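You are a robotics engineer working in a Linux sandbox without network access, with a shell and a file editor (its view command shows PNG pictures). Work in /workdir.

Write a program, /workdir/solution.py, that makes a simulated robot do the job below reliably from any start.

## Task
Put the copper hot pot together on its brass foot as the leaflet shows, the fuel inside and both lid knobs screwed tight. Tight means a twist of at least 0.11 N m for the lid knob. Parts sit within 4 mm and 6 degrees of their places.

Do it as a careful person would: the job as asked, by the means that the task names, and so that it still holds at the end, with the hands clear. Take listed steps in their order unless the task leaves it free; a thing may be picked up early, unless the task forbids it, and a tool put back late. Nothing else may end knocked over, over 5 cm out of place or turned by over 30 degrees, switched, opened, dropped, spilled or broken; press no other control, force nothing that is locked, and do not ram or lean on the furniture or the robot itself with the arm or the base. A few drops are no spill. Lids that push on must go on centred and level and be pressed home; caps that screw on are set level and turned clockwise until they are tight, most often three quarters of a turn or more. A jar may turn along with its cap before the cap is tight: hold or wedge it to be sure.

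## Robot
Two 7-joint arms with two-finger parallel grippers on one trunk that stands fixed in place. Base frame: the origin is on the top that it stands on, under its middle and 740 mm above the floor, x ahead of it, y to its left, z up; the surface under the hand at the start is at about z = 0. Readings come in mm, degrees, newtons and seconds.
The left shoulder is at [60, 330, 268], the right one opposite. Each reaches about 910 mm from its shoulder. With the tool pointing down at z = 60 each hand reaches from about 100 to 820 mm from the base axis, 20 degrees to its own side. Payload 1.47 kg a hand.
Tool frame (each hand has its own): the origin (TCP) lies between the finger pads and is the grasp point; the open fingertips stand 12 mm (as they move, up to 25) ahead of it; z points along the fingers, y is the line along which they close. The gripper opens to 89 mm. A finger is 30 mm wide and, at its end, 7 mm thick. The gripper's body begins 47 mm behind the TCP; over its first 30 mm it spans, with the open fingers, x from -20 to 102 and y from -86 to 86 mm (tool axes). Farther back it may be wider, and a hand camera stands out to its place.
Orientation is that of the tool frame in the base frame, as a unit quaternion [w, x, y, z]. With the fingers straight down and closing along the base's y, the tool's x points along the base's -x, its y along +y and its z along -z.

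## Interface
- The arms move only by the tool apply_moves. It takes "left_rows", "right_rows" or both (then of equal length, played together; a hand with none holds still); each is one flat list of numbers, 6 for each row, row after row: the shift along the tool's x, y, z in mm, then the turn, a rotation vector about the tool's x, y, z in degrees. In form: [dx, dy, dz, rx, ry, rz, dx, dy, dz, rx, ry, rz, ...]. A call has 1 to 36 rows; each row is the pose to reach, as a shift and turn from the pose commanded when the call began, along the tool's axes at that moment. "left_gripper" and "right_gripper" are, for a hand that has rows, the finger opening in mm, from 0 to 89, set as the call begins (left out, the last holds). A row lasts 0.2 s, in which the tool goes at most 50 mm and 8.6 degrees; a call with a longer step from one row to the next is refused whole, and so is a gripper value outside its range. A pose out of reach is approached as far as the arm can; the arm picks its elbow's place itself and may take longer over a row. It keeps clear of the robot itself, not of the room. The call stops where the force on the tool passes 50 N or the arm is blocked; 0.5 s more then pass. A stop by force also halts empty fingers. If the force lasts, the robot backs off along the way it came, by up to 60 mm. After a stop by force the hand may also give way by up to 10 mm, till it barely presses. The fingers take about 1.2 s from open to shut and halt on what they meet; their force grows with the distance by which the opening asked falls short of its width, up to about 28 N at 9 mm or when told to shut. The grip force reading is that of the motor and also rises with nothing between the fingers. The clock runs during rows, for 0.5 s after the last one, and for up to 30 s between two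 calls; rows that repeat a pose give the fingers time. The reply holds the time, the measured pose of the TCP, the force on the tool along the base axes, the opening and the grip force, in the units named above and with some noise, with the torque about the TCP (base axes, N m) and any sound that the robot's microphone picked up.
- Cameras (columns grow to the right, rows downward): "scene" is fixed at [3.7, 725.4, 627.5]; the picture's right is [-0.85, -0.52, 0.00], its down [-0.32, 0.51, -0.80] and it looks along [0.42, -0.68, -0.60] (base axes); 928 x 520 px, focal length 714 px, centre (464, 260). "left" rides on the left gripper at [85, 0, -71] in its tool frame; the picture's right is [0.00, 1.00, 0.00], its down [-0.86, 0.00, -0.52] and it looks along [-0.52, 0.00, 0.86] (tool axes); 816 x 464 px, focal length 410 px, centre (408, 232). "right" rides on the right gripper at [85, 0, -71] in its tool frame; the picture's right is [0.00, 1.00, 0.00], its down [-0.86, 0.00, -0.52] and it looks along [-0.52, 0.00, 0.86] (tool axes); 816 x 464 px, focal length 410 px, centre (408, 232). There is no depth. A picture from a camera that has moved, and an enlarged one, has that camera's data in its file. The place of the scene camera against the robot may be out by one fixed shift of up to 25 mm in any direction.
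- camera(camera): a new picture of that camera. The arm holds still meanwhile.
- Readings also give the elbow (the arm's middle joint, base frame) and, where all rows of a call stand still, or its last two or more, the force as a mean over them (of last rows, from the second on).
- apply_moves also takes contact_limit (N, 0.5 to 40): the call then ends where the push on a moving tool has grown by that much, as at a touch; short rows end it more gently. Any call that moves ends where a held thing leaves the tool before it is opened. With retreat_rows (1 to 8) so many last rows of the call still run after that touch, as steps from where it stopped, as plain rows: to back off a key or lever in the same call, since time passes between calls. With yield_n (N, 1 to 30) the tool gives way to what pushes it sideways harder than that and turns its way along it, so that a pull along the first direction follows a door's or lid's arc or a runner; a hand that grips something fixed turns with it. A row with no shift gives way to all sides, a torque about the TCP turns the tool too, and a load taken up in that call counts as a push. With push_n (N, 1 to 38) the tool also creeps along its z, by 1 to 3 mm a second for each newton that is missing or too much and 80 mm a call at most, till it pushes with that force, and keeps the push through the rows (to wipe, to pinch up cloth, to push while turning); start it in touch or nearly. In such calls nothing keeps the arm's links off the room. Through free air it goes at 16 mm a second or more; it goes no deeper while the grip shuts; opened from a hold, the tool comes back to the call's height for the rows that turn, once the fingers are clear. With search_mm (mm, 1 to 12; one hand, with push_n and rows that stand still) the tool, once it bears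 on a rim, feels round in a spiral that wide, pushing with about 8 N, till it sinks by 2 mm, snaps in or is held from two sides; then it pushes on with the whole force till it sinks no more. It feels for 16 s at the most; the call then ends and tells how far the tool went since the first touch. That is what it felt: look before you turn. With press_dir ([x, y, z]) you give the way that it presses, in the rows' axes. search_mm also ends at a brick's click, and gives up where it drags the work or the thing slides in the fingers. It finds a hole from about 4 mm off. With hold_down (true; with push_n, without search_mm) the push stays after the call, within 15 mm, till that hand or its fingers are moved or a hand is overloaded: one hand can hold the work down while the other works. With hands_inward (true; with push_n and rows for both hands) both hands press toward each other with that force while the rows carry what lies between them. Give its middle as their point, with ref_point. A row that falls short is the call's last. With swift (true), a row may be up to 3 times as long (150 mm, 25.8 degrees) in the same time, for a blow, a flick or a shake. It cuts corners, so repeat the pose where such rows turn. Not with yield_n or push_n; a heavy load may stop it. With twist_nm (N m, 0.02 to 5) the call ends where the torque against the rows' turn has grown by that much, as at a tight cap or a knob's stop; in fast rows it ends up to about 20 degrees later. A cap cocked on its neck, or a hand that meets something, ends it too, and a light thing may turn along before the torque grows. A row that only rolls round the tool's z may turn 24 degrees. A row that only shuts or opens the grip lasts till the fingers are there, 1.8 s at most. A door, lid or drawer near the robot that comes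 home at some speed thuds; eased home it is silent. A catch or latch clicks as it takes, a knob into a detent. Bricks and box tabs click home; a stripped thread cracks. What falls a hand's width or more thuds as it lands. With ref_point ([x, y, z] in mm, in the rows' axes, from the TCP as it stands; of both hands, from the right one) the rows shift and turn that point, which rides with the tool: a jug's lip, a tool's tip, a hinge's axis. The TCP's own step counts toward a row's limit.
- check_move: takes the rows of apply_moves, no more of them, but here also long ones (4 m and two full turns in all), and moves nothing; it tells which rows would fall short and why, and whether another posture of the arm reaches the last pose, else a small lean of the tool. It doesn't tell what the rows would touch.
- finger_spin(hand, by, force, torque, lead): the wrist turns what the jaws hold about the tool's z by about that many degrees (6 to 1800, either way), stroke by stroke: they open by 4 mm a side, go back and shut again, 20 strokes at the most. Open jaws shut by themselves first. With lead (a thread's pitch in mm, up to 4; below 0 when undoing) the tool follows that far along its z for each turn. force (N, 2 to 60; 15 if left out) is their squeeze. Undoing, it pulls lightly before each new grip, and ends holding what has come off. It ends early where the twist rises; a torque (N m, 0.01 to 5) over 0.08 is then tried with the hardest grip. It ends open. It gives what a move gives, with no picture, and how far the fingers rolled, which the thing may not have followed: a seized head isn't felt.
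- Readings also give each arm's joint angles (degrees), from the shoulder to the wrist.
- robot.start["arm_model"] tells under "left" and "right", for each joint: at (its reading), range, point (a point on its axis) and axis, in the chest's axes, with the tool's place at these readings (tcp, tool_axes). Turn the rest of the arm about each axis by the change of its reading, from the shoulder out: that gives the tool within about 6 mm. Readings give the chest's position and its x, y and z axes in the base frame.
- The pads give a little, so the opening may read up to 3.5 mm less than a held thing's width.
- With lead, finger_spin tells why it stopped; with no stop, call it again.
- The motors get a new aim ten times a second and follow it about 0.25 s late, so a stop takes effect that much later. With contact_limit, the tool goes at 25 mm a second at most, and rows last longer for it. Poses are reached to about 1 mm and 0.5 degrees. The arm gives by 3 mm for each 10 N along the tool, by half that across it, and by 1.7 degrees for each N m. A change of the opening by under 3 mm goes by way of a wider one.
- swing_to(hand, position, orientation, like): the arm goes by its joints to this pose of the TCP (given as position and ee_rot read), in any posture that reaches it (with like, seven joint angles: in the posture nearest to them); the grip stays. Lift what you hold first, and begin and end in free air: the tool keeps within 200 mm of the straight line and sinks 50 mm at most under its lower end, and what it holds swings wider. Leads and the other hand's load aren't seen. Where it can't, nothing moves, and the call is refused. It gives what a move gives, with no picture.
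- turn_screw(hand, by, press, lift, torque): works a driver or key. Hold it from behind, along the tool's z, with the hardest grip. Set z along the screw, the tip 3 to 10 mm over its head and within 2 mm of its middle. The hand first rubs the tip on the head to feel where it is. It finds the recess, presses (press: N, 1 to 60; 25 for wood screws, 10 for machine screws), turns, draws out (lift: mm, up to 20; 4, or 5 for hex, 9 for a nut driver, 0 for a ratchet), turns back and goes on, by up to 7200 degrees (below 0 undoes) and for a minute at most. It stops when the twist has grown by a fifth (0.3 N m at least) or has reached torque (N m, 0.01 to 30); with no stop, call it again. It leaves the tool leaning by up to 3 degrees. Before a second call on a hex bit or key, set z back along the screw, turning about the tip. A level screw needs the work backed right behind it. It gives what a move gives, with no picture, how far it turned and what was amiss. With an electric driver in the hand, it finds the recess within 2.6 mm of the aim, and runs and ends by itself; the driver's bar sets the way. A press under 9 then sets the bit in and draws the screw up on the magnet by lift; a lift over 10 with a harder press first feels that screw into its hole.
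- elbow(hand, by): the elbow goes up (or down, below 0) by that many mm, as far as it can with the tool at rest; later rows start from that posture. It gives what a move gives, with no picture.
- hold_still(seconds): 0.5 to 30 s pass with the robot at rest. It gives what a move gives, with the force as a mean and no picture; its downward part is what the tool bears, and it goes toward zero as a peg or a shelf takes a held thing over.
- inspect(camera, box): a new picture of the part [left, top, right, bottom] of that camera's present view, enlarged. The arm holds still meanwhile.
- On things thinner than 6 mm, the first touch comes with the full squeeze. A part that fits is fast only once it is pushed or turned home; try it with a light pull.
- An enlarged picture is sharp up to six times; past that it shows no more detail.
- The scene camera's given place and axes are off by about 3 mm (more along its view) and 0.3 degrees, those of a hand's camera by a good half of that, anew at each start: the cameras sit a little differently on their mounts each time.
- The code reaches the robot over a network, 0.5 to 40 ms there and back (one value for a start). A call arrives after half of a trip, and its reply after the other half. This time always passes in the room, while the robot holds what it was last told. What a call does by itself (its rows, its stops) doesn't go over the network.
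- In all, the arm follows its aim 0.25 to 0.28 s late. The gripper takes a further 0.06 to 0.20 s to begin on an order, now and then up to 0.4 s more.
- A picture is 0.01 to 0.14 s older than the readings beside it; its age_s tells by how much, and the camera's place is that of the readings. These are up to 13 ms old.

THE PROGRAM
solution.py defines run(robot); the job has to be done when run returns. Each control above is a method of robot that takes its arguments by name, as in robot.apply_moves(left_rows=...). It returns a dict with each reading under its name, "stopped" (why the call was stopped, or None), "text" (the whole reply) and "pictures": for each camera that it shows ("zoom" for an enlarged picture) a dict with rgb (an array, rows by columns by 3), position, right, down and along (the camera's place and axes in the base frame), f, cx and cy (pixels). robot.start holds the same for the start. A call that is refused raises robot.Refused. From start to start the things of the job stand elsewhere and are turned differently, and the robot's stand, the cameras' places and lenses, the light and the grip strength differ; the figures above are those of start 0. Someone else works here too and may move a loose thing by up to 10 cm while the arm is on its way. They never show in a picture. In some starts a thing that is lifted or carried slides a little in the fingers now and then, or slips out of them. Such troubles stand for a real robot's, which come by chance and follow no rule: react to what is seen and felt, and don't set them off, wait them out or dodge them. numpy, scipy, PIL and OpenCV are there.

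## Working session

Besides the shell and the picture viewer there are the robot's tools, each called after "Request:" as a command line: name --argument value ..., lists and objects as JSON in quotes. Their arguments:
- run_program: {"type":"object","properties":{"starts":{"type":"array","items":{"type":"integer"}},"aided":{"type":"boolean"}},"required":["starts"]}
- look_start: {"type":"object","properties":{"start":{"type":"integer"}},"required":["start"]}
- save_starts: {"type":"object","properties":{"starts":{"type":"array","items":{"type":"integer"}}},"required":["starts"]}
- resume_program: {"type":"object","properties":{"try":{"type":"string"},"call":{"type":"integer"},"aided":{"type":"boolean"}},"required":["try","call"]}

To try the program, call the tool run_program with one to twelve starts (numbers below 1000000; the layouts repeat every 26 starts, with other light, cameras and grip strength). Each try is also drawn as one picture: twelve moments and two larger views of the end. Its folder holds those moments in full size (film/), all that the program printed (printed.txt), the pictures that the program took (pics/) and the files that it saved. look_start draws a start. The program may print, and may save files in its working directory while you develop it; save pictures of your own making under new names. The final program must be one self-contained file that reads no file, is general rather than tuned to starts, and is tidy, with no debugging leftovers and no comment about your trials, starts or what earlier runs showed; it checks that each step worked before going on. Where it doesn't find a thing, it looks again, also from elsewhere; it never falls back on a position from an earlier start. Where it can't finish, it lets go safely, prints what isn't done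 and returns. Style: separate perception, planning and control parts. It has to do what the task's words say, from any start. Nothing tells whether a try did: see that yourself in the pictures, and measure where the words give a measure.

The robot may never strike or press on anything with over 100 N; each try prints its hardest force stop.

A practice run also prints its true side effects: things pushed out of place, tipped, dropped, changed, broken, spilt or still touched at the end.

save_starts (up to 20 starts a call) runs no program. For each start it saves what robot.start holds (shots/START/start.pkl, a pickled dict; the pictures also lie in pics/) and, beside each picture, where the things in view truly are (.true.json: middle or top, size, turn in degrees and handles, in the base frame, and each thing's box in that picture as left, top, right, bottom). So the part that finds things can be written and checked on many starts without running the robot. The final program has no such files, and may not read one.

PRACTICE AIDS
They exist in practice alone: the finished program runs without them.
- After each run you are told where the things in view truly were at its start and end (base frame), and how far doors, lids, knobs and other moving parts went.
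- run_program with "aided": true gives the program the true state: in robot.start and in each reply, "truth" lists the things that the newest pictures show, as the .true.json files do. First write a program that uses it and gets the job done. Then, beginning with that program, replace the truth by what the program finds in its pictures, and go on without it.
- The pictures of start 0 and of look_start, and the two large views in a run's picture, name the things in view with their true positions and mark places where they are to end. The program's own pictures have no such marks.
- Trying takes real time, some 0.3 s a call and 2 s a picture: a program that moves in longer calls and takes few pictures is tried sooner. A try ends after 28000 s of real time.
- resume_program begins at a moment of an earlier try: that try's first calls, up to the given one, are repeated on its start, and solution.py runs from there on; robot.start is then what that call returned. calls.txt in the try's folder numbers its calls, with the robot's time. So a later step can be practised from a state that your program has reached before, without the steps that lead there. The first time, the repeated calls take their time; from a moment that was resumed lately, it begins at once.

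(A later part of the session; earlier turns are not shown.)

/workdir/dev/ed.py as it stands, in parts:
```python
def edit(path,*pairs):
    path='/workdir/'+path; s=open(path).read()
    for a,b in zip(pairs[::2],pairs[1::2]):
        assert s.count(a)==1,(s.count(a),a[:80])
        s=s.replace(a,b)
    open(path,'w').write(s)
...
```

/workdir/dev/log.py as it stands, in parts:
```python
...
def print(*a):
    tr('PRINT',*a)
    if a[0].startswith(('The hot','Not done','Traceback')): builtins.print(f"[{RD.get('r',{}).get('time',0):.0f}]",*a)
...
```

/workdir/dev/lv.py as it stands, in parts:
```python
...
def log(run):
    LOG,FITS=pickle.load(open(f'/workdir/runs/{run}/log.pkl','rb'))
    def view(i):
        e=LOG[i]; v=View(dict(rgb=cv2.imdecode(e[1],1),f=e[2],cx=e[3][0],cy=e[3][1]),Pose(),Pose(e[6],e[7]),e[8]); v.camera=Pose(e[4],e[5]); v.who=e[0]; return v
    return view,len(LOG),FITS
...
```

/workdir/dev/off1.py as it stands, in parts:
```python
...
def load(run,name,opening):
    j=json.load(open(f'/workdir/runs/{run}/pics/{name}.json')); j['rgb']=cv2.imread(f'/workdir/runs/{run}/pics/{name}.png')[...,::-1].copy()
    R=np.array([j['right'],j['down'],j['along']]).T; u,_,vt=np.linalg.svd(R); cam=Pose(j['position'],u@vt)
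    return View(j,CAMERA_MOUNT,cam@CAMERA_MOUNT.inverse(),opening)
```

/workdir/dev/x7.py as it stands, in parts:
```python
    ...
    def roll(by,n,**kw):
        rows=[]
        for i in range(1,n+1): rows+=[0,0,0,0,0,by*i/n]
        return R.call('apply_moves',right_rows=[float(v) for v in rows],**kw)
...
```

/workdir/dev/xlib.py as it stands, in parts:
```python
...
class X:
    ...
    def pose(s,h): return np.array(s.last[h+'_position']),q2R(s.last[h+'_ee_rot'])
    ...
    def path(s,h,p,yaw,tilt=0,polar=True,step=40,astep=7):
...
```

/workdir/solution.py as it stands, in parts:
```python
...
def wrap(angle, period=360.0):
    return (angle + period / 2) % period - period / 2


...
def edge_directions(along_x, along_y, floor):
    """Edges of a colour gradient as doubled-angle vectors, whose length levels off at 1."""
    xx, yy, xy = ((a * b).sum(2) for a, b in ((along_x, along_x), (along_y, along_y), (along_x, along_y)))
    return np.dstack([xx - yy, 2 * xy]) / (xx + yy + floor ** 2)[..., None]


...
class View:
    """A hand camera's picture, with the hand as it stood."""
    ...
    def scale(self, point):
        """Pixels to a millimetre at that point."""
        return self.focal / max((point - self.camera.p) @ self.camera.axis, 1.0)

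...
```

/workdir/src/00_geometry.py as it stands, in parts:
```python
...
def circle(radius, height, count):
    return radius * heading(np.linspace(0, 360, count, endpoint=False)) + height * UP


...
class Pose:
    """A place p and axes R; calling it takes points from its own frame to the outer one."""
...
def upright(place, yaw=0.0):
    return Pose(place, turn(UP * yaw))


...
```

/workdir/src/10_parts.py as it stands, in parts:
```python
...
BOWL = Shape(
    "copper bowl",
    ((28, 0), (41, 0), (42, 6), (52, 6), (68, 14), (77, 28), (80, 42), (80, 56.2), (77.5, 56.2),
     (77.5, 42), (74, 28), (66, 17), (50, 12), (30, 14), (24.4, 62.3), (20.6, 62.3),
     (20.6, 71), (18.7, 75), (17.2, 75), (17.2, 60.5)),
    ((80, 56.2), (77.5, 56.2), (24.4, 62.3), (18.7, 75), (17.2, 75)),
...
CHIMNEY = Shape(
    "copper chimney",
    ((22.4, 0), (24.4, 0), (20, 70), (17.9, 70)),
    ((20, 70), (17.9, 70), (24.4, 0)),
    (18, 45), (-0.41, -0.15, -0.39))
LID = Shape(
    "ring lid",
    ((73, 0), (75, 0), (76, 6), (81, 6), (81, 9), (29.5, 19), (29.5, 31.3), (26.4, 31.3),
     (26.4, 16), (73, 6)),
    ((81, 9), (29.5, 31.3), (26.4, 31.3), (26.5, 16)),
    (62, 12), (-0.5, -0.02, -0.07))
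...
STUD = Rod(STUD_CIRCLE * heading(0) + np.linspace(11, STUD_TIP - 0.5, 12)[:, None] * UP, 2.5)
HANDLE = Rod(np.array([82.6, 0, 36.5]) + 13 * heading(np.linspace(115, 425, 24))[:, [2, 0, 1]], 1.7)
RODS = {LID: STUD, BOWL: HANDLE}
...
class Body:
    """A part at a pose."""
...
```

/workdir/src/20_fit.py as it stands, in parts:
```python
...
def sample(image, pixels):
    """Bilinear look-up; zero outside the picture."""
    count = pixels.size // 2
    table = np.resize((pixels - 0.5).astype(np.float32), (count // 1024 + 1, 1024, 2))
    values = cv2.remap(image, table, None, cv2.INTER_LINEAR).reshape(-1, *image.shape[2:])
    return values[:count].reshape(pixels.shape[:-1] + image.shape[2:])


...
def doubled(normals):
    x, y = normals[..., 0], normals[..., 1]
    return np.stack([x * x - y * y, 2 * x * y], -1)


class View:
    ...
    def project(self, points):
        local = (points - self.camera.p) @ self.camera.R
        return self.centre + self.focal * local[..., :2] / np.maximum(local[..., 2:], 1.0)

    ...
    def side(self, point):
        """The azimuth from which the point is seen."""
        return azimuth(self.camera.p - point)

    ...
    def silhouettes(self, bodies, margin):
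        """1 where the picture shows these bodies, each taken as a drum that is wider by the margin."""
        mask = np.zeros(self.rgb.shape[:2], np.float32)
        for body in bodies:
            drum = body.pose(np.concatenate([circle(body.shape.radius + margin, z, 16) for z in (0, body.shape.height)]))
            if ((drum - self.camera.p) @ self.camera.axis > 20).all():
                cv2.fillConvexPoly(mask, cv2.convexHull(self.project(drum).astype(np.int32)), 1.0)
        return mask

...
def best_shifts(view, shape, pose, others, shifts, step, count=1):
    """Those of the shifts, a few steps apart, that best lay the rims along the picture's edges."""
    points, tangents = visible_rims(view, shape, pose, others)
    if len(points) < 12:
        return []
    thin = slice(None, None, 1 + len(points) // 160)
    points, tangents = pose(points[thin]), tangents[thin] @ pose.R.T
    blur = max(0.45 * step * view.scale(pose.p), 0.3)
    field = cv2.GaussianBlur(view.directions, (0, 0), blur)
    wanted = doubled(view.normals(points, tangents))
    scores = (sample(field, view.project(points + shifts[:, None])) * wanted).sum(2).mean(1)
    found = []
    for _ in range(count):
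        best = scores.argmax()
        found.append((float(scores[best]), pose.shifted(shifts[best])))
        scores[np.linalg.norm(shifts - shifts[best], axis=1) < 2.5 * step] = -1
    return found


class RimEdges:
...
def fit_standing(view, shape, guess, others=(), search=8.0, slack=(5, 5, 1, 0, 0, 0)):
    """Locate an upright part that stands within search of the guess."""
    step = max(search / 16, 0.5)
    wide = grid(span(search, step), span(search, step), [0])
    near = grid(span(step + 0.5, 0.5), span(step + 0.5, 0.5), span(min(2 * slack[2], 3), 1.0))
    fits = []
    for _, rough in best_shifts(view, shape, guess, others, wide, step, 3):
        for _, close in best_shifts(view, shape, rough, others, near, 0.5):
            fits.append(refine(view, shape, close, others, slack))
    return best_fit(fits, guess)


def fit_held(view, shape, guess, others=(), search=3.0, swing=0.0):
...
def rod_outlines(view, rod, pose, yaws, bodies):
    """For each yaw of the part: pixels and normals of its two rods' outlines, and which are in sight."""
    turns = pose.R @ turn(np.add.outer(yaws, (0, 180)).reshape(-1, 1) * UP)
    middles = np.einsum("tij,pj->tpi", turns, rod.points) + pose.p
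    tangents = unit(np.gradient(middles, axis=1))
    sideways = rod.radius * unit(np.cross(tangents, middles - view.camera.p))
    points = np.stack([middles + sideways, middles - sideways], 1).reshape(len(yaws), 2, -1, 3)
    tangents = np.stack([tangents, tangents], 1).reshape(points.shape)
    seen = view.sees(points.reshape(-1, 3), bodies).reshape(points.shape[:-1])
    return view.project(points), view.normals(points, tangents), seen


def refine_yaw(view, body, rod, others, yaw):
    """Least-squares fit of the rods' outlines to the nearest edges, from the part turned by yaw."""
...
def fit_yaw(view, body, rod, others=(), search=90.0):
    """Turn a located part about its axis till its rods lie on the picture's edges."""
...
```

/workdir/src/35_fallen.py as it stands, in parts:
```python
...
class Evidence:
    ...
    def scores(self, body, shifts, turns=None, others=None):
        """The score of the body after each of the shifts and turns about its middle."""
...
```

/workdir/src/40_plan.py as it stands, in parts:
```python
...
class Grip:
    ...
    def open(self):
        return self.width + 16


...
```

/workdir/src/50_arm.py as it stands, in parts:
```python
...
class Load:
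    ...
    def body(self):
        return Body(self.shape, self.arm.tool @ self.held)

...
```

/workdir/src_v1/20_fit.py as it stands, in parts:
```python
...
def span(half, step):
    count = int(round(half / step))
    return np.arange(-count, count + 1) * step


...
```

```bash
cd /workdir && cat dev/log.py dev/lv.py dev/off1.py dev/ed.py ev.sh tv.sh; ls runs | tail -8; ls runs/026_start2005 | head -20; ls runs/026_start2005/pics | wc -l
```

```text
# ---- dev logging ----
import pickle,sys,traceback,time as _time,builtins
np.set_printoptions(precision=1,suppress=True,linewidth=200)
LOG=[]; TR=open('trace.txt','w'); RD={}
def tr(*a):
    builtins.print(f"[{RD.get('r',{}).get('time',0):6.1f}]",*a,file=TR,flush=True)
def print(*a):
    tr('PRINT',*a)
    if a[0].startswith(('The hot','Not done','Traceback')): builtins.print(f"[{RD.get('r',{}).get('time',0):.0f}]",*a)
def caller(n=3): return '<'.join(f.name for f in traceback.extract_stack()[::-1][2:2+n])
_look=Arm.look
def look(self,*a,**k):
    v=_look(self,*a,**k); v.id=len(LOG)
    LOG.append((f"{v.id} {caller()}",cv2.imencode('.jpg',v.rgb,[1,97,cv2.IMWRITE_JPEG_SAMPLING_FACTOR,cv2.IMWRITE_JPEG_SAMPLING_FACTOR_444])[1],v.focal,v.centre,v.camera.p,v.camera.R,v.tool.p,v.tool.R,v.opening)); tr('look',LOG[-1][0]); return v
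Arm.look=look
_call=Arm.call
def call(self,control,**k):
    RD['r']=self.readings
    r=_call(self,control,**k)
    if control=='apply_moves':
        o={a:b for a,b in k.items() if 'rows' not in a}
        tr('  mv',self.name[0],len(k[self.name+'_rows'])//6,o,'->',self.tool.p,f"yaw {tool_yaw(self.tool):.0f} J7 {self.wrist:.0f} w {self.opening}",'F',self.reading('ft_force'),'Tz',self.reading('wrist_torque')[2],r['stopped'] or '',r.get('sound') or '','SHORT' if 'out of reach' in r['text'] else '',caller(4),'J',np.array(self.reading('joint angles')).astype(int))
    if control=='check_move' and 'fall short' in r['text']: tr('  check',self.name[0],r['text'].split('(')[-1][:90])
    return r
Arm.call=call
FITS=[]
def wrapfit(name):
    f=globals()[name]
    def g(view,what,*a,**k):
        t=_time.process_time(); r=f(view,what,*a,**k); sh=getattr(what,'shape',what)
        guess=what.pose if isinstance(what,Body) else a[0]
        FITS.append((name,getattr(view,'id',-1),sh.name,guess.p,guess.R,r.pose.p,r.pose.R,r.support))
        tr(' ',name,getattr(view,'id',-1),sh.name,'guess',guess.p,'->',r.pose.p,f"yaw {r.pose.yaw:.1f} tilt {r.pose.tilt:.1f} sup {r.support:.2f} n {r.points} cpu {_time.process_time()-t:.1f}"); return r
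    globals()[name]=g
for n in ('fit_standing','fit_held','fit_yaw'): wrapfit(n)
_plan=Worker.first_in_reach
def first_in_reach(self,body,options):
    r=_plan(self,body,options)
    tr('plan',body.shape.name,body.pose.p,r and (r.arm.name,f"cost {r.cost:.2f} best {options[0].cost:.2f} yaw {r.yaw:.0f} lean {r.lean} final {r.final_yaw:.0f} stroke {r.stroke}",r.target),len(options)); return r
Worker.first_in_reach=first_in_reach
FALLEN=[]; _ff=fit_fallen
def fit_fallen(views,shape,place,reach,others):
    t=_time.process_time(); r=_ff(views,shape,place,reach,others); b=Body(shape,r.pose)
    truth=[(x['centre'],x.get('tilt')) for x in RD['r'].get('truth') or [] if x['name']==shape.name]
    FALLEN.append(([v.id for v in views],shape.name,place,reach,[(o.shape.name,o.pose.p,o.pose.R) for o in others],truth,r.pose.p,r.pose.R,r.support))
    tr('FALLEN',len(FALLEN)-1,[v.id for v in views],shape.name,'at',place,f'reach {reach:.0f} ->',b.middle,f"tilt {b.pose.tilt:.0f} sup {r.support:.2f} cpu {_time.process_time()-t:.0f}",'truth',truth); return r
_rescues=Planner.rescues
def rescues(self,body):
    t=_time.process_time(); r=_rescues(self,body)
    tr('RESCUES',len(r),[(o.arm.name[0],f"{o.cost:.1f} w{o.width} lean {np.degrees(np.arccos(-o.grasp.R[2,2])):.0f} rest {righting(body.pose.axis@o.grasp.R)[1]:.1f}") for o in r[:2]],f"cpu {_time.process_time()-t:.0f}"); return r
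Planner.rescues=rescues
_sits=Assembly.sits
def sits(self,step,body):
    r=_sits(self,step,body); tr('SITS',body.shape.name,r,body.pose.p-self.scene.built[0].pose.p,f"yaw {body.pose.yaw:.1f}"); return r
Assembly.sits=sits
_kh=Assembly.knob_is_home
def knob_is_home(self,arm,knob):
    r=_kh(self,arm,knob); lid=self.scene.part(LID); tr('KNOB',r,'lid',lid.pose.p-self.scene.built[0].pose.p,f"twist {wrap(lid.pose.yaw-self.scene.part(BOWL).pose.yaw,180):.1f} r {level_distance(knob.pose.p,lid.pose.p):.1f} z {knob.pose.p[2]-lid.pose.p[2]:.1f}"); return r
Assembly.knob_is_home=knob_is_home
_tw=Arm.twist
def twist(self):
    r=_tw(self); tr(f'TWIST {r:.3f}'); return r
Arm.twist=twist
_run=run
def run(robot):
    try: _run(robot)
    except Exception: print(traceback.format_exc())
    finally: pickle.dump((LOG,FITS),open('log.pkl','wb')); pickle.dump(FALLEN,open('fallen.pkl','wb'))
import sys,pickle,glob; sys.path.insert(0,'/workdir')
from solution import *
np.set_printoptions(precision=1,suppress=True,linewidth=200)
def log(run):
    LOG,FITS=pickle.load(open(f'/workdir/runs/{run}/log.pkl','rb'))
    def view(i):
        e=LOG[i]; v=View(dict(rgb=cv2.imdecode(e[1],1),f=e[2],cx=e[3][0],cy=e[3][1]),Pose(),Pose(e[6],e[7]),e[8]); v.camera=Pose(e[4],e[5]); v.who=e[0]; return v
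    return view,len(LOG),FITS
def sheet(ims,cols,scale=.5,path='/workdir/v/a.png'):
    ims=[cv2.resize(i,None,fx=scale,fy=scale,interpolation=cv2.INTER_AREA) for i in ims]; ims+= [0*ims[0]]*(-len(ims)%cols)
    cv2.imwrite(path,np.vstack([np.hstack(ims[i:i+cols]) for i in range(0,len(ims),cols)]))
def fake(run,layout):
    class Rb: pass
    rb=Rb(); rb.start=pickle.load(open(f'/workdir/shots/{layout}/start.pkl','rb'))
    job=Assembly(rb); view,n,F=log(run)
    job.survey=lambda *a:[view(i) for i in range(6)]
    job.take_stock(); return job,view
import sys,json; sys.path.insert(0,'/workdir')
from solution import *
np.set_printoptions(precision=1,suppress=True)
def load(run,name,opening):
    j=json.load(open(f'/workdir/runs/{run}/pics/{name}.json')); j['rgb']=cv2.imread(f'/workdir/runs/{run}/pics/{name}.png')[...,::-1].copy()
    R=np.array([j['right'],j['down'],j['along']]).T; u,_,vt=np.linalg.svd(R); cam=Pose(j['position'],u@vt)
    return View(j,CAMERA_MOUNT,cam@CAMERA_MOUNT.inverse(),opening)
def edit(path,*pairs):
    path='/workdir/'+path; s=open(path).read()
    for a,b in zip(pairs[::2],pairs[1::2]):
        assert s.count(a)==1,(s.count(a),a[:80])
        s=s.replace(a,b)
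    open(path,'w').write(s)
def between(path,start,end,new):
    path='/workdir/'+path; s=open(path).read(); i=s.index(start); j=s.index(end,i) if end else len(s)
    open(path,'w').write(s[:i]+new+s[j:])
#!/bin/sh
# ./ev.sh run-glob [width] : the events of runs
for r in runs/$1; do echo "== $r"; grep -h "PRINT\|FALLEN\|RESCUES\|DROP" $r/trace.txt | grep -v "is fitted\|on purpose" | sed 's/PRINT//; s/\[ */[/g; s/  */ /g; s/\.[0-9]\([] ]\)/\1/g; s/copper //; s/stopped in row/row/' | cut -c1-${2:-170}; done
#!/bin/sh
# ./tv.sh run t0 t1
awk -F'[][]' -v a=$2 -v b=$3 '$2>=a && $2<=b' runs/$1/trace.txt | grep -v "follow<rest\|twist<" | sed 's/follow<//; s/_gripper//; s/; the commanded pose.*one//; s/<attempt.*//; s/the force on the tool changed by as much as was asked/TOUCH/; s/ cpu.*//; s/  */ /g' | cut -c1-${4:-190}
024_start2011
024_start2012
024_start2013
025_start2011
026_start2005
026_start2007
026_start2008
026_start2011
calls.txt
fallen.pkl
film
film.png
log.pkl
pics
printed.txt
solution.py
trace.txt
166
```

```bash
cd /workdir && grep -n -i "fit_yaw" runs/026_start2005/trace.txt | cut -c1-200 | head -40
```

```text
157:[ 163.1]   fit_yaw 29 copper bowl guess [106.2 647.2  -0.3] -> [106.2 647.2  -0.3] yaw -58.0 tilt 0.0 sup 0.38 n 48 cpu 0.1
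162:[ 172.0]   fit_yaw 30 copper bowl guess [105.6 647.8  -0.4] -> [105.6 647.8  -0.4] yaw -58.3 tilt 0.0 sup 0.49 n 39 cpu 0.1
168:[ 182.5]   fit_yaw 31 copper bowl guess [105.9 647.5  -0.4] -> [105.9 647.5  -0.4] yaw -58.1 tilt 0.0 sup 0.71 n 48 cpu 0.1
193:[ 205.6]   fit_yaw 34 copper bowl guess [221.  382.4  55.8] -> [221.  382.4  55.8] yaw -74.9 tilt 0.0 sup 0.77 n 48 cpu 0.2
198:[ 210.1]   fit_yaw 35 copper bowl guess [220.9 382.5  55.7] -> [220.9 382.5  55.7] yaw -74.7 tilt 0.0 sup 0.58 n 48 cpu 0.2
236:[ 239.1]   fit_yaw 41 ring lid guess [200.3  90.7  -0.2] -> [200.3  90.7  -0.2] yaw 0.6 tilt 0.0 sup 0.61 n 44 cpu 0.1
249:[ 252.0]   fit_yaw 43 ring lid guess [221.1 383.3 206. ] -> [221.1 383.3 206. ] yaw 105.3 tilt 0.3 sup 0.69 n 42 cpu 0.0
261:[ 263.5]   fit_yaw 44 ring lid guess [220.8 381.8 106.5] -> [220.8 381.8 106.5] yaw 81.9 tilt 0.0 sup 0.67 n 33 cpu 0.1
281:[ 287.4]   fit_yaw 48 ring lid guess [220.8 382.8 105.6] -> [220.8 382.8 105.6] yaw -74.7 tilt 0.0 sup 0.52 n 44 cpu 0.1
294:[ 294.4]   fit_yaw 50 ring lid guess [221.4 382.2 105.7] -> [221.4 382.2 105.7] yaw -74.8 tilt 0.0 sup 0.81 n 43 cpu 0.1
314:[ 313.8]   fit_yaw 54 ring lid guess [221.1 382.3 105.7] -> [221.1 382.3 105.7] yaw -75.2 tilt 0.0 sup 0.95 n 22 cpu 0.0
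423:[ 448.7]   fit_yaw 57 copper bowl guess [217.9 381.3  55.7] -> [217.9 381.3  55.7] yaw -74.4 tilt 0.0 sup 0.50 n 48 cpu 0.1
445:[ 464.9]   fit_yaw 61 ring lid guess [217.9 381.5 105.7] -> [217.9 381.5 105.7] yaw -77.8 tilt 0.0 sup 0.68 n 22 cpu 0.1
561:[ 603.9]   fit_yaw 63 copper bowl guess [219.8 382.4  55.7] -> [219.8 382.4  55.7] yaw -74.6 tilt 0.0 sup 0.40 n 48 cpu 0.1
607:[ 664.2]   fit_yaw 69 copper bowl guess [221.2 382.2  55.7] -> [221.2 382.2  55.7] yaw -75.7 tilt 0.0 sup 0.46 n 48 cpu 0.1
628:[ 679.2]   fit_yaw 72 copper bowl guess [221.7 382.3  55.7] -> [221.7 382.3  55.7] yaw -76.2 tilt 0.0 sup 0.52 n 48 cpu 0.1
641:[ 684.7]   fit_yaw 75 copper bowl guess [221.7 382.1  55.7] -> [221.7 382.1  55.7] yaw -76.0 tilt 0.0 sup 0.62 n 48 cpu 0.1
```

```bash
cd /workdir && python3 - <<'E'
import sys; sys.path.insert(0,'dev')
from ed import *
edit('src/20_fit.py',"""            drum = body.pose(np.concatenate([circle(body.shape.radius + margin, z, 16) for z in (0, body.shape.height)]))
""","""            rings = [circle(body.shape.radius + margin, height, 16) for height in (0, body.shape.height)]
            drum = body.pose(np.concatenate(rings))
""")
E
./build.sh; python3 - <<'E'
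exec(open('/workdir/dev/lv.py').read())
view,n,F=log('026_start2005')
f=[x for x in F if x[0]=='fit_yaw' and x[1]==44][0]
v=view(44); body=Body(LID,Pose(f[3],f[4])); print(body.pose.yaw)
im=v.rgb[...,::-1].copy()
near=[Body(CHIMNEY,upright([*f[3][:2],118.3])),Body(BOWL,upright([*f[3][:2],56]))]
yaws=span(90,.75)
pixels, normals, seen = rod_outlines(v, STUD, body.pose, yaws, [body,*near])
ag=(sample(v.directions, pixels) * doubled(normals)).sum(-1) * seen
sc=ag.sum((1,2))/(seen.sum((1,2))+12)
s=sc.copy()
for _ in range(4):
    k=s.argmax(); y=yaws[k]; ft=refine_yaw(v,body,STUD,near,y); print(y,round(s[k],2),ag[k].sum(1).round(1),seen[k].sum(1),round(ft.pose.yaw,1),round(ft.support,2),ft.points); s[abs(yaws-y)<1.4]=-1
for y,c in ((0,(0,255,0)),(81.9-body.pose.yaw,(0,0,255))):
    p,_,se=rod_outlines(v,STUD,body.pose,np.array([y]),[body,*near])
    for q in p[se]: cv2.circle(im,q.astype(int).tolist(),1,c,-1)
cv2.imwrite('/workdir/v/a.png',cv2.resize(im,None,fx=1.4,fy=1.4))
E
```

```text
105.26618979828419
0.0 0.46 [ 0.  15.5] [ 0 22] 105.3 0.73 22
-23.25 0.38 [7.6 9.5] [11 22] 81.8 0.67 33
-21.0 0.24 [0.  8.2] [ 0 22] 84.4 0.5 22
12.0 0.23 [0. 8.] [ 0 22] 117.3 0.32 22
```

View /workdir/v/a.png

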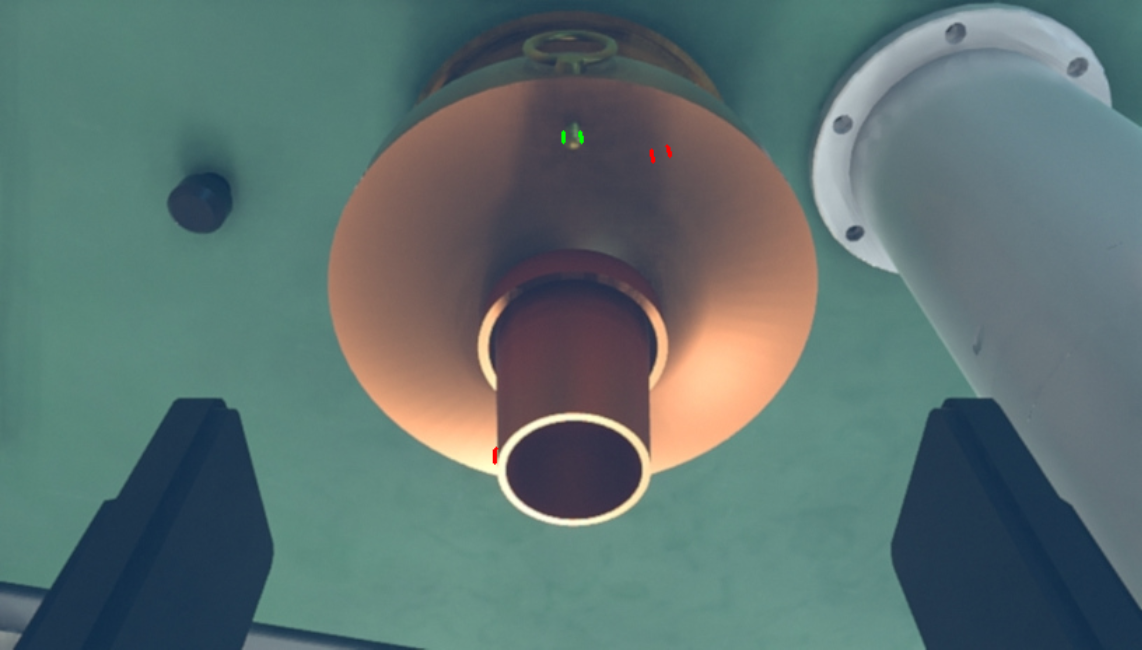

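```bash
cd /workdir && ls -d runs/*/log.pkl | sed 's/runs.//; s/_start.*//' | uniq -c | tr '\n' ' '; cat > dev/y1.py <<'E'
exec(open('/workdir/dev/lv.py').read())
import glob,os
cases=[]
for p in sorted(glob.glob('/workdir/runs/0[12]*/log.pkl')):
    run=p.split('/')[-2]
    if int(run[:3]) not in (16,20,21,23,26): continue
    try: LOG,F=pickle.load(open(p,'rb'))
    except Exception as e: print(run,e); continue
    for f in F:
        if f[0]=='fit_yaw':
            who=LOG[f[1]][0]
            if 'seat<' in who or 'start_knob' in who or 'knob_is_home' in who: continue
            cases.append((run,f,LOG[f[1]]))
print(len(cases),Counter((c[1][2],round(c[1][3][2]/50)) for c in cases))
pickle.dump(cases,open('/workdir/v/yawcases.pkl','wb'))
E
python3 dev/y1.py
```

```text
      1 005       1 006       1 007       1 009       1 010      12 013       3 014       3 015      12 016       4 018      10 020      10 021       6 022      12 023       4 026 299 Counter({('copper bowl', 0): 117, ('copper bowl', 1): 75, ('ring lid', 0): 55, ('ring lid', 2): 52})
```

```bash
cd /workdir && cat > dev/y2.py <<'E'
exec(open('/workdir/dev/lv.py').read())
import solution as S
cases=pickle.load(open('/workdir/v/yawcases.pkl','rb'))
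def mk(e):
    v=View(dict(rgb=cv2.imdecode(e[1],1),f=e[2],cx=e[3][0],cy=e[3][1]),Pose(),Pose(e[6],e[7]),e[8]); v.camera=Pose(e[4],e[5]); return v
def peaks(v,body,rod,near,field,pair):
    yaws=span(90,.75)
    pixels, normals, seen = rod_outlines(v, rod, body.pose, yaws, [body,*near])
    ag=(sample(field, pixels) * doubled(normals)).sum(-1)
    k=len(rod.points)
    if pair:
        seen=seen[...,:k]&seen[...,k:]
        l,r=(ag[...,:k]*seen).sum(2),(ag[...,k:]*seen).sum(2)
        tot=(l+r-pair*abs(l-r)).sum(1); s=tot/(2*seen.sum((1,2))+k)
    else: s=(ag*seen).sum((1,2))/(seen.sum((1,2))+k)
    i=s.argmax(); far=abs(wrap(yaws-yaws[i],180))>6
    return wrap(body.pose.yaw+yaws[i],180),s[i],s[far].max()
out=[]
for run,f,e in cases:
    sh=LID if 'lid' in f[2] else BOWL
    if sh is not LID: continue
    v=mk(e); body=Body(sh,Pose(f[3],f[4]))
    near=[Body(CHIMNEY,upright([*f[3][:2],118.3])),Body(BOWL,upright([*f[3][:2],56]))] if f[3][2]>50 else []
    sc=v.scale(body.pose.p)
    hp=edge_directions(*(g-cv2.GaussianBlur(g,(0,0),2.0*sc) for g in v.gradient),v.edge_floor)
    r=[peaks(v,body,STUD,near,fl,p) for fl,p in ((v.directions,0),(v.directions,.5),(hp,0),(hp,.5))]
    y=wrap(Pose(f[5],f[6]).yaw,180)
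    out.append((run,f[1],y,f[7],r))
    if any(abs(wrap(q[0]-y,180))>2 for q in r) or f[7]<.5: print(run,f[1],int(f[3][2]),f"{y:.0f} {f[7]:.2f}",' | '.join(f"{a:4.0f} {b:.2f} {c:.2f}" for a,b,c in r))
a=np.array([[q[1:] for q in o[4]] for o in out if o[3]>=.5])
np.set_printoptions(precision=2)
print(np.percentile(a[...,0],(0,5,50),axis=0).T,np.percentile(a[...,1],(50,95,100),axis=0).T,np.percentile(a[...,0]/a[...,1],(0,5,50),axis=0).T,sep='\n')
E
python3 dev/y2.py
```

```text
016_start12 36 105 -88 0.49  -88 0.66 0.24 |  -88 0.62 0.15 |  -88 0.63 0.22 |  -88 0.56 0.12
016_start20 45 0 19 0.43   19 0.58 0.11 |   19 0.56 0.10 |   19 0.49 0.21 |   19 0.46 0.15
016_start7 33 0 -12 0.32  -12 0.65 0.11 |  -12 0.62 0.08 |  -12 0.60 0.21 |  -12 0.58 0.11
020_start117 35 0 -90 0.47  -90 0.67 0.07 |  -90 0.64 0.05 |  -90 0.64 0.05 |  -90 0.62 0.03
021_start131 35 106 73 0.45   73 0.46 0.19 |   73 0.43 0.12 |   73 0.44 0.15 |   73 0.39 0.07
021_start138 33 0 73 0.47   73 0.50 0.26 |   74 0.46 0.24 |   74 0.46 0.06 |   74 0.46 0.03
021_start146 55 106 -90 0.79  -90 0.62 0.10 |  -90 0.48 0.06 |  -90 0.52 0.17 |  -87 0.29 0.07
021_start150 32 0 18 0.48   18 0.58 0.14 |   18 0.56 0.11 |   18 0.55 0.23 |   18 0.53 0.16
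023_start1009 51 0 -65 0.67  -64 0.65 0.19 |  -64 0.60 0.17 |  -64 0.52 0.14 |  -68 0.44 0.08
023_start1017 38 0 0 0.48    0 0.66 0.12 |    0 0.65 0.08 |    0 0.65 0.18 |    0 0.63 0.10
023_start1029 36 0 37 0.40   38 0.60 0.15 |   38 0.55 0.13 |   38 0.61 0.13 |   38 0.57 0.08
026_start2005 44 106 82 0.67  -75 0.46 0.38 |  -75 0.42 0.26 |  -75 0.33 0.20 |  -75 0.24 0.06
[[0.38 0.42 0.61]
 [0.17 0.41 0.56]
 [0.33 0.41 0.59]
 [0.24 0.32 0.54]]
[[0.21 0.34 0.38]
 [0.15 0.3  0.35]
 [0.17 0.26 0.28]
 [0.09 0.17 0.24]]
[[1.19 1.75 2.76]
 [1.44 1.73 3.49]
 [1.47 1.97 3.5 ]
 [1.45 2.93 5.95]]
```

```bash
cd /workdir && sed -e 's/if sh is not LID: continue/if sh is LID: continue/' -e 's/peaks(v,body,STUD/peaks(v,body,HANDLE/' -e "s/near=\[Body(CHIMNEY.*/near=[]/" -e 's/if any(abs(wrap(q\[0\]-y,180))>2 for q in r) or f\[7\]<.5/if any(abs(wrap(q[0]-y,180))>2 for q in r)/' dev/y2.py > dev/y3.py && python3 dev/y3.py
```

```text
016_start11 34 0 55 0.70   56 0.38 0.33 |   17 0.33 0.28 |   56 0.35 0.25 |   73 0.24 0.23
016_start15 27 0 -11 0.42   -2 0.38 0.38 |  -12 0.36 0.32 |   -2 0.37 0.35 |  -13 0.33 0.29
016_start20 33 0 9 0.36    8 0.41 0.33 |   -8 0.32 0.30 |    8 0.33 0.33 |   -8 0.32 0.28
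016_start7 23 0 -24 0.50  -24 0.37 0.31 |  -10 0.31 0.30 |  -24 0.42 0.33 |  -24 0.37 0.32
020_start104 23 0 0 0.53    0 0.41 0.34 |   14 0.32 0.28 |    0 0.38 0.35 |   14 0.34 0.30
020_start106 44 0 27 0.41   27 0.35 0.34 |   33 0.33 0.30 |   25 0.33 0.30 |   36 0.30 0.26
020_start107 23 0 -59 0.59  -58 0.35 0.32 |  -72 0.32 0.29 |  -58 0.41 0.28 |  -70 0.28 0.26
020_start107 27 55 -76 0.59  -76 0.39 0.28 |  -77 0.28 0.27 |  -75 0.38 0.28 |  -64 0.28 0.26
020_start108 26 0 14 0.62   14 0.44 0.38 |   14 0.43 0.36 |   14 0.41 0.28 |   16 0.41 0.29
020_start114 27 55 -60 0.46  -59 0.35 0.33 |   13 0.31 0.26 |  -60 0.39 0.30 |  -59 0.31 0.27
020_start121 27 55 -75 0.89  -75 0.40 0.24 |   42 0.21 0.19 |  -75 0.38 0.23 |   42 0.17 0.17
021_start135 31 0 18 0.31   16 0.38 0.37 |   16 0.37 0.32 |   32 0.34 0.34 |   19 0.34 0.27
021_start137 43 55 -32 0.46  -31 0.31 0.29 |  -31 0.29 0.25 |   23 0.30 0.29 |   11 0.28 0.28
021_start137 44 55 -32 0.46  -32 0.31 0.29 |  -22 0.29 0.26 |  -32 0.34 0.27 |  -31 0.31 0.27
021_start137 45 55 -32 0.58  -31 0.36 0.28 |  -31 0.31 0.20 |  -31 0.35 0.31 |   31 0.30 0.30
021_start142 30 0 47 0.42   48 0.34 0.31 |   52 0.32 0.31 |   48 0.35 0.25 |   48 0.34 0.25
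021_start142 34 55 -90 0.35   90 0.34 0.32 |   81 0.29 0.25 |   90 0.35 0.29 |  -83 0.29 0.28
021_start144 23 0 82 0.42   82 0.39 0.32 |   88 0.35 0.27 |   82 0.40 0.24 |   82 0.36 0.22
023_start1006 31 0 79 0.63   79 0.32 0.25 |   -6 0.19 0.16 |   79 0.31 0.28 |   46 0.18 0.12
023_start1007 27 0 83 0.68   82 0.30 0.22 |   -2 0.19 0.17 |   82 0.28 0.24 |   48 0.20 0.15
023_start1009 32 0 4 0.27    4 0.40 0.35 |  -11 0.33 0.28 |    4 0.37 0.33 |  -10 0.33 0.26
023_start1009 41 0 5 0.50    4 0.37 0.33 |  -13 0.32 0.25 |    4 0.35 0.34 |  -12 0.34 0.26
023_start1011 32 0 -70 0.42  -70 0.38 0.31 |  -76 0.33 0.29 |  -70 0.35 0.27 |  -70 0.32 0.25
023_start1012 23 0 -42 0.42  -40 0.41 0.32 |  -40 0.39 0.25 |  -38 0.37 0.30 |  -38 0.34 0.27
023_start1013 40 0 -86 0.21  -86 0.52 0.48 |  -86 0.52 0.45 |  -82 0.43 0.40 |  -83 0.43 0.37
023_start1013 41 0 -0 0.44   -1 0.35 0.30 |  -18 0.28 0.24 |   -1 0.32 0.25 |  -17 0.25 0.24
023_start1017 26 0 -14 0.44  -58 0.39 0.35 |  -15 0.34 0.30 |  -58 0.39 0.29 |  -18 0.29 0.27
023_start1017 27 0 -59 0.52  -59 0.34 0.32 |  -56 0.29 0.29 |  -58 0.35 0.35 |  -58 0.34 0.33
023_start1024 30 55 -60 0.52  -59 0.33 0.30 |   13 0.30 0.27 |  -59 0.38 0.31 |  -59 0.33 0.30
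023_start1029 26 0 -3 0.42   -2 0.39 0.33 |   13 0.31 0.31 |   -3 0.38 0.33 |   13 0.32 0.29
026_start2005 29 0 -58 0.38   61 0.30 0.28 |  -72 0.27 0.23 |   61 0.31 0.30 |  -58 0.30 0.28
026_start2005 30 0 -58 0.49  -54 0.32 0.30 |   -8 0.25 0.24 |  -12 0.33 0.32 |  -12 0.33 0.26
026_start2007 26 0 19 0.35   32 0.39 0.39 |   15 0.37 0.34 |   18 0.37 0.37 |   18 0.36 0.28
026_start2008 71 56 -31 0.52  -30 0.37 0.22 |   39 0.22 0.21 |  -30 0.36 0.24 |  -47 0.20 0.20
026_start2011 45 0 -34 0.42  -79 0.44 0.44 |  -79 0.40 0.40 |  -34 0.43 0.42 |  -74 0.39 0.39
026_start2011 47 0 -34 0.42  -34 0.34 0.33 |  -20 0.31 0.30 |  -34 0.36 0.30 |  -34 0.32 0.29
[[0.3  0.35 0.41]
 [0.19 0.3  0.37]
 [0.28 0.35 0.41]
 [0.17 0.28 0.37]]
[[0.26 0.34 0.38]
 [0.23 0.33 0.36]
 [0.28 0.33 0.36]
 [0.24 0.31 0.34]]
[[1.07 1.13 1.53]
 [1.01 1.03 1.53]
 [1.02 1.15 1.5 ]
 [1.01 1.08 1.54]]
```

```bash
cd /workdir && python3 - <<'E'
import sys; sys.path.insert(0,'dev')
from ed import *
edit('src/20_fit.py',"""    return view.project(points), view.normals(points, tangents), seen
""","""    return view.project(points), view.normals(points, tangents), seen & np.roll(seen, len(rod.points), -1)
""",
'''"""For each yaw of the part: pixels and normals of its two rods' outlines, and which are in sight."""''',
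'''"""For each yaw of the part: pixels and normals of its two rods' outlines, and where both sides are in sight."""''',
"""    fits = []
    for _ in range(3):
        yaw = yaws[scores.argmax()]
        fits.append(refine_yaw(view, body, rod, others, yaw))
        scores[abs(yaws - yaw) < 1.4] = -1
    return max(fits, key=lambda fit: fit.support * fit.points / (fit.points + len(rod.points)))
""","""    found = []
    for _ in range(3):
        best = scores.argmax()
        fit = refine_yaw(view, body, rod, others, yaws[best])
        found.append((scores[best] * fit.support, fit))
        scores[abs(yaws - yaws[best]) < 1.4] = -1
    return max(found, key=lambda entry: entry[0])[1]
""")
E
./build.sh; cat > dev/y4.py <<'E'
exec(open('/workdir/dev/lv.py').read())
cases=pickle.load(open('/workdir/v/yawcases.pkl','rb'))
def mk(e):
    v=View(dict(rgb=cv2.imdecode(e[1],1),f=e[2],cx=e[3][0],cy=e[3][1]),Pose(),Pose(e[6],e[7]),e[8]); v.camera=Pose(e[4],e[5]); return v
st={LID:[],BOWL:[]}
for run,f,e in cases:
    sh=LID if 'lid' in f[2] else BOWL
    v=mk(e); body=Body(sh,Pose(f[3],f[4]))
    near=[Body(CHIMNEY,upright([*f[3][:2],118.3])),Body(BOWL,upright([*f[3][:2],56]))] if f[3][2]>50 and sh is LID else []
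    r=fit_yaw(v,body,RODS[sh],near); y=wrap(Pose(f[5],f[6]).yaw,180)
    st[sh].append((f[7],r.support,r.points))
    if abs(wrap(r.pose.yaw-y,180))>1.5 or r.points<20: print(run,f[1],sh.name,int(f[3][2]),f"{y:.1f} {f[7]:.2f} -> {wrap(r.pose.yaw,180):.1f} {r.support:.2f} n {r.points} askew {wrap(v.side(body.pose.p)-r.pose.yaw,180):.0f}")
for sh,a in st.items():
    a=np.array(a); print(sh.name,(a[:,0]>=.5).mean(),(a[:,1]>=.5).mean(),a[:,2].min())
E
python3 dev/y4.py
```

```text
016_start11 34 copper bowl 0 55.2 0.70 -> 17.4 0.42 n 48 askew -62
016_start12 26 copper bowl 55 -89.8 0.66 -> -89.6 0.92 n 12 askew -79
016_start20 33 copper bowl 0 8.6 0.36 -> -6.5 0.40 n 48 askew -63
016_start7 22 copper bowl 0 -15.9 0.33 -> -25.0 0.50 n 24 askew 71
016_start7 33 ring lid 0 -12.0 0.32 -> -8.3 0.52 n 44 askew -7
016_start7 38 ring lid 105 44.7 0.50 -> 41.5 0.77 n 22 askew -16
020_start106 44 copper bowl 0 27.3 0.41 -> 32.7 0.52 n 48 askew 58
020_start107 23 copper bowl 0 -58.5 0.59 -> -57.2 0.50 n 18 askew -76
020_start121 27 copper bowl 55 -75.0 0.89 -> 42.1 0.31 n 48 askew -26
021_start131 35 ring lid 106 72.8 0.45 -> 75.5 0.73 n 22 askew 17
021_start142 36 copper bowl 56 89.7 0.50 -> 89.7 0.62 n 8 askew 82
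023_start1006 31 copper bowl 0 78.7 0.63 -> -5.2 0.31 n 48 askew -11
023_start1007 27 copper bowl 0 82.6 0.68 -> -2.4 0.25 n 48 askew -12
023_start1009 32 copper bowl 0 3.9 0.27 -> -10.2 0.35 n 48 askew -63
023_start1009 41 copper bowl 0 5.0 0.50 -> 5.3 0.62 n 16 askew -80
023_start1012 23 copper bowl 0 -41.5 0.42 -> -37.3 0.46 n 48 askew 53
023_start1013 40 copper bowl 0 -86.4 0.21 -> -82.1 0.41 n 44 askew -63
023_start1013 41 copper bowl 0 -0.1 0.44 -> -0.1 0.83 n 12 askew -80
023_start1017 26 copper bowl 0 -14.0 0.44 -> -18.5 0.48 n 48 askew 64
023_start1029 26 copper bowl 0 -2.8 0.42 -> -2.9 0.61 n 18 askew 77
026_start2005 44 ring lid 106 81.9 0.67 -> -74.7 0.73 n 22 askew 1
026_start2005 48 ring lid 105 -74.7 0.52 -> -77.6 0.77 n 22 askew -27
026_start2008 71 copper bowl 56 -30.6 0.52 -> 38.8 0.21 n 48 askew 29
ring lid 0.9158878504672897 0.9065420560747663 22.0
copper bowl 0.7760416666666666 0.6979166666666666 8.0
```

```bash
cd /workdir && python3 - <<'E'
import sys; sys.path.insert(0,'dev')
from ed import *
edit('src/20_fit.py',""", seen & np.roll(seen, len(rod.points), -1)
""",""", seen
""",
'''and where both sides are in sight."""''',
'''and which are in sight."""''',
"""    found = []
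    for _ in range(3):
        best = scores.argmax()
        fit = refine_yaw(view, body, rod, others, yaws[best])
        found.append((scores[best] * fit.support, fit))
        scores[abs(yaws - yaws[best]) < 1.4] = -1
    return max(found, key=lambda entry: entry[0])[1]
""","""    scores[(abs(yaws - yaws[scores.argmax()]) > 5) & (scores < 0.9 * scores.max())] = -1
    fits = []
    while len(fits) < 3 and scores.max() > -1:
        yaw = yaws[scores.argmax()]
        fits.append(refine_yaw(view, body, rod, others, yaw))
        scores[abs(yaws - yaw) < 1.4] = -1
    return max(fits, key=lambda fit: fit.support * fit.points / (fit.points + len(rod.points)))
""")
E
./build.sh; python3 dev/y4.py
```

```text
016_start20 33 copper bowl 0 8.6 0.36 -> 10.9 0.47 n 30 askew -80
016_start7 22 copper bowl 0 -15.9 0.33 -> -29.3 0.43 n 37 askew 75
016_start7 33 ring lid 0 -12.0 0.32 -> -8.3 0.52 n 44 askew -7
016_start7 38 ring lid 105 44.7 0.50 -> 41.5 0.77 n 22 askew -16
020_start106 44 copper bowl 0 27.3 0.41 -> 32.7 0.52 n 48 askew 58
020_start121 27 copper bowl 55 -75.0 0.89 -> -75.0 0.89 n 18 askew -89
021_start131 35 ring lid 106 72.8 0.45 -> 75.5 0.73 n 22 askew 17
021_start142 46 ring lid 106 -89.9 0.68 -> -88.0 0.82 n 22 askew 9
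023_start1006 31 copper bowl 0 78.7 0.63 -> 78.7 0.68 n 19 askew 85
023_start1007 27 copper bowl 0 82.6 0.68 -> 82.5 0.68 n 19 askew 83
023_start1012 23 copper bowl 0 -41.5 0.42 -> -37.3 0.46 n 48 askew 53
023_start1013 40 copper bowl 0 -86.4 0.21 -> -82.1 0.43 n 46 askew -63
023_start1017 26 copper bowl 0 -14.0 0.44 -> -58.7 0.59 n 34 askew -76
023_start1029 36 ring lid 0 37.2 0.40 -> 42.1 0.47 n 43 askew -42
026_start2005 29 copper bowl 0 -58.0 0.38 -> -89.4 0.25 n 36 askew 75
026_start2005 44 ring lid 106 81.9 0.67 -> -74.7 0.73 n 22 askew 1
026_start2007 26 copper bowl 0 18.5 0.35 -> 32.6 0.52 n 33 askew -78
ring lid 0.9158878504672897 0.9158878504672897 22.0
copper bowl 0.7760416666666666 0.7604166666666666 18.0
```

```bash
cd /workdir && for r in 016_start7 021_start131 021_start142 023_start1029; do echo == $r; grep "fit_yaw" runs/$r/trace.txt | sed 's/guess.*\] yaw/yaw/; s/tilt.*sup/sup/; s/ cpu.*//; s/^.*fit_yaw//' | tr '\n' ';'; echo; done
```

```text
== 016_start7
 22 copper bowl yaw -15.9 sup 0.33 n 48; 23 copper bowl yaw -24.1 sup 0.50 n 48; 24 copper bowl yaw -24.0 sup 0.71 n 48; 27 copper bowl yaw -134.9 sup 0.52 n 48; 33 ring lid yaw -12.0 sup 0.32 n 44; 35 ring lid yaw -12.1 sup 0.50 n 44; 37 ring lid yaw 44.1 sup 0.82 n 44; 38 ring lid yaw 44.7 sup 0.50 n 22; 45 ring lid yaw 44.0 sup 0.86 n 22; 51 ring lid yaw 41.6 sup 1.00 n 22;
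== 021_start131
 23 copper bowl yaw -23.4 sup 0.67 n 48; 26 copper bowl yaw -107.4 sup 0.50 n 48; 32 ring lid yaw 26.6 sup 0.63 n 43; 34 ring lid yaw 72.4 sup 0.53 n 43; 35 ring lid yaw 72.8 sup 0.45 n 22; 36 ring lid yaw 72.7 sup 0.81 n 42; 40 ring lid yaw 72.7 sup 0.77 n 22; 46 ring lid yaw 69.7 sup 0.86 n 22;
== 021_start142
 30 copper bowl yaw 47.2 sup 0.42 n 48; 31 copper bowl yaw 48.4 sup 0.54 n 48; 34 copper bowl yaw -89.6 sup 0.35 n 48; 35 copper bowl yaw -89.9 sup 0.44 n 48; 36 copper bowl yaw -90.3 sup 0.50 n 24; 37 copper bowl yaw -90.1 sup 0.52 n 48; 43 ring lid yaw 18.2 sup 0.52 n 44; 45 ring lid yaw 90.0 sup 0.58 n 43; 46 ring lid yaw 90.1 sup 0.68 n 22; 50 ring lid yaw 89.6 sup 0.82 n 22; 56 ring lid yaw 89.5 sup 0.41 n 22;
== 023_start1029
 26 copper bowl yaw -2.8 sup 0.42 n 33; 27 copper bowl yaw -2.7 sup 0.71 n 48; 30 copper bowl yaw -30.1 sup 0.67 n 48; 36 ring lid yaw 37.2 sup 0.40 n 43; 37 ring lid yaw 37.3 sup 0.70 n 43; 39 ring lid yaw -33.6 sup 1.00 n 21; 40 ring lid yaw -29.9 sup 0.67 n 43; 44 ring lid yaw -29.9 sup 0.73 n 22; 50 ring lid yaw -30.3 sup 0.82 n 22;
```

```bash
cd /workdir && cat > dev/y5.py <<'E'
exec(open('/workdir/dev/lv.py').read())
cases=pickle.load(open('/workdir/v/yawcases.pkl','rb'))
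def mk(e):
    v=View(dict(rgb=cv2.imdecode(e[1],1),f=e[2],cx=e[3][0],cy=e[3][1]),Pose(),Pose(e[6],e[7]),e[8]); v.camera=Pose(e[4],e[5]); return v
rows=[]
for run,f,e in cases:
    sh=LID if 'lid' in f[2] else BOWL
    same=[g for r,g,_ in cases if r==run and g[2]==f[2] and np.linalg.norm(g[3]-f[3])<6 and abs(g[1]-f[1])<=3]
    best=max(same,key=lambda g:g[7]); truth=Pose(best[5],best[6]).yaw
    if (run,f[1])==('026_start2005',44): truth=-74.7
    elif best[7]<.5: continue
    v=mk(e); body=Body(sh,Pose(f[3],f[4])); rod=RODS[sh]
    near=[Body(CHIMNEY,upright([*f[3][:2],118.3])),Body(BOWL,upright([*f[3][:2],56]))] if f[3][2]>50 and sh is LID else []
    yaws=span(90,.75)
    pixels, normals, seen = rod_outlines(v, rod, body.pose, yaws, [body,*near])
    s=((sample(v.directions, pixels) * doubled(normals)).sum(-1)*seen).sum((1,2))/(seen.sum((1,2))+len(rod.points))
    c=[]
    for _ in range(3):
        k=s.argmax(); ft=refine_yaw(v,body,rod,near,yaws[k]); c.append((s[k],ft.support,ft.points,wrap(ft.pose.yaw-truth,180),wrap(v.side(body.pose.p)-ft.pose.yaw,180))); s[abs(yaws-yaws[k])<1.4]=-1
    rows.append((sh,np.array(c),len(rod.points)))
for sh in (LID,BOWL):
  for name,key in (('top1',lambda c,k:c[:,0]),('sup',lambda c,k:c[:,1]*c[:,2]/(c[:,2]+k)),('s*sup',lambda c,k:c[:,0]*c[:,1]*c[:,2]/(c[:,2]+k)),('s2*sup',lambda c,k:c[:,0]**2*c[:,1]*c[:,2]/(c[:,2]+k)),('s4*sup',lambda c,k:c[:,0]**4*c[:,1]*c[:,2]/(c[:,2]+k))):
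    a=np.array([c[key(c,k).argmax()] for s_,c,k in rows if s_ is sh]); bad=abs(a[:,3])>1.8; likely=(a[:,1]>=.4)&(a[:,2]>=20); plain=likely&(a[:,1]>=.5)&((abs(a[:,4])<35)|(sh is LID))
    print(sh.name,name,len(a),'likely ok/bad',(likely&~bad).sum(),(likely&bad).sum(),'plain ok/bad',(plain&~bad).sum(),(plain&bad).sum())
E
python3 dev/y5.py
```

```text
ring lid top1 107 likely ok/bad 105 0 plain ok/bad 96 0
ring lid sup 107 likely ok/bad 100 7 plain ok/bad 92 6
ring lid s*sup 107 likely ok/bad 103 3 plain ok/bad 95 3
ring lid s2*sup 107 likely ok/bad 103 2 plain ok/bad 95 2
ring lid s4*sup 107 likely ok/bad 104 1 plain ok/bad 96 1
copper bowl top1 188 likely ok/bad 172 2 plain ok/bad 97 0
copper bowl sup 188 likely ok/bad 175 4 plain ok/bad 97 0
copper bowl s*sup 188 likely ok/bad 175 4 plain ok/bad 97 0
copper bowl s2*sup 188 likely ok/bad 175 4 plain ok/bad 97 0
copper bowl s4*sup 188 likely ok/bad 174 4 plain ok/bad 97 0
```

```bash
cd /workdir && sed -n '/^def refine_yaw/,/^def fit_mount/p' src_v4/20_fit.py | head -5; sed -n '/^def fit_yaw/,/^def fit_mount/p' src_v4/20_fit.py; cat > dev/y6.py <<'E'
exec(open('/workdir/dev/lv.py').read())
for run in ('026_start2005','026_start2007','026_start2008'):
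    view,n,F=log(run); out=[]
    for f in F:
        if f[0]=='fit_yaw' and 'bowl' in f[2] and 'knob_is_home' in view(f[1]).who:
            v=view(f[1]); body=Body(BOWL,Pose(f[3],f[4])); near=[Body(CHIMNEY,upright([*f[3][:2],118.3])),Body(LID,upright([*f[3][:2],106]))]
            yaws=span(10,.75); rod=HANDLE
            pixels, normals, seen = rod_outlines(v, rod, body.pose, yaws, [body,*near])
            s=((sample(v.directions, pixels) * doubled(normals)).sum(-1)*seen).sum((1,2))/(seen.sum((1,2))+len(rod.points))
            ft=refine_yaw(v,body,rod,near,yaws[s.argmax()])
            out.append(f"{Pose(f[5],f[6]).yaw:.1f}/{f[7]:.2f}>{ft.pose.yaw:.1f}/{ft.support:.2f}")
    print(run,*out)
E
python3 dev/y6.py
```

```text
def fit_yaw(view, body, rod, others=(), search=90.0):
    """Turn a located part about its axis till its rods lie on the picture's edges."""
    yaws = span(search, 0.75)
    pixels, normals, seen = rod_outlines(view, rod, body.pose, yaws, [body, *others])
    agreement = (sample(view.directions, pixels) * doubled(normals)).sum(-1) * seen
    yaw = yaws[(agreement.sum((1, 2)) / (seen.sum((1, 2)) + len(rod.points))).argmax()]
    scale = view.scale(body.pose.p)
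    for reach in (1.2, 0.7, 0.5):
        pixels, normals, seen = rod_outlines(view, rod, body.pose, np.array([yaw, yaw + 0.1]), [body, *others])
        (here, beside), normals, seen = pixels[:, seen[0]], normals[0, seen[0]], seen[0]
        if len(here) < 8:
            return Fit(body.pose, 0.0, len(here))
        edges, found = view.nearest_edges(here, normals, max(reach * scale, 1.5))
        gaps, rates = ((edges - here) * normals).sum(1)[found], ((beside - here) * normals).sum(1)[found] / 0.1
        change = least_squares(lambda v: np.r_[gaps - rates * v[0], v], [0.0], loss="soft_l1", f_scale=0.2 * scale).x[0]
        yaw += change
    hits = (abs(gaps - rates * change) < max(0.4 * scale, 1.0)).sum()
    return Fit(body.pose @ upright([0, 0, 0], yaw), hits / len(here), len(here))


def fit_mount(views, body, poses, others, mount):
026_start2005 -74.4/0.50>-74.4/0.50 -74.6/0.40>-74.7/0.40 -75.7/0.46>-75.7/0.48 -76.2/0.52>-76.2/0.48 -76.0/0.62>-76.1/0.58
026_start2007 -33.3/0.56>-33.2/0.62 -33.0/0.69>-33.0/0.65 -35.3/0.65>-35.3/0.65 -34.9/0.60>-34.9/0.56 -34.9/0.58>-34.9/0.58
026_start2008 -29.8/0.58>-30.0/0.58 -29.2/0.62>-29.2/0.65 -30.2/0.46>-30.2/0.46 -29.8/0.71>-29.8/0.67 -29.9/0.54>-29.9/0.54
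```

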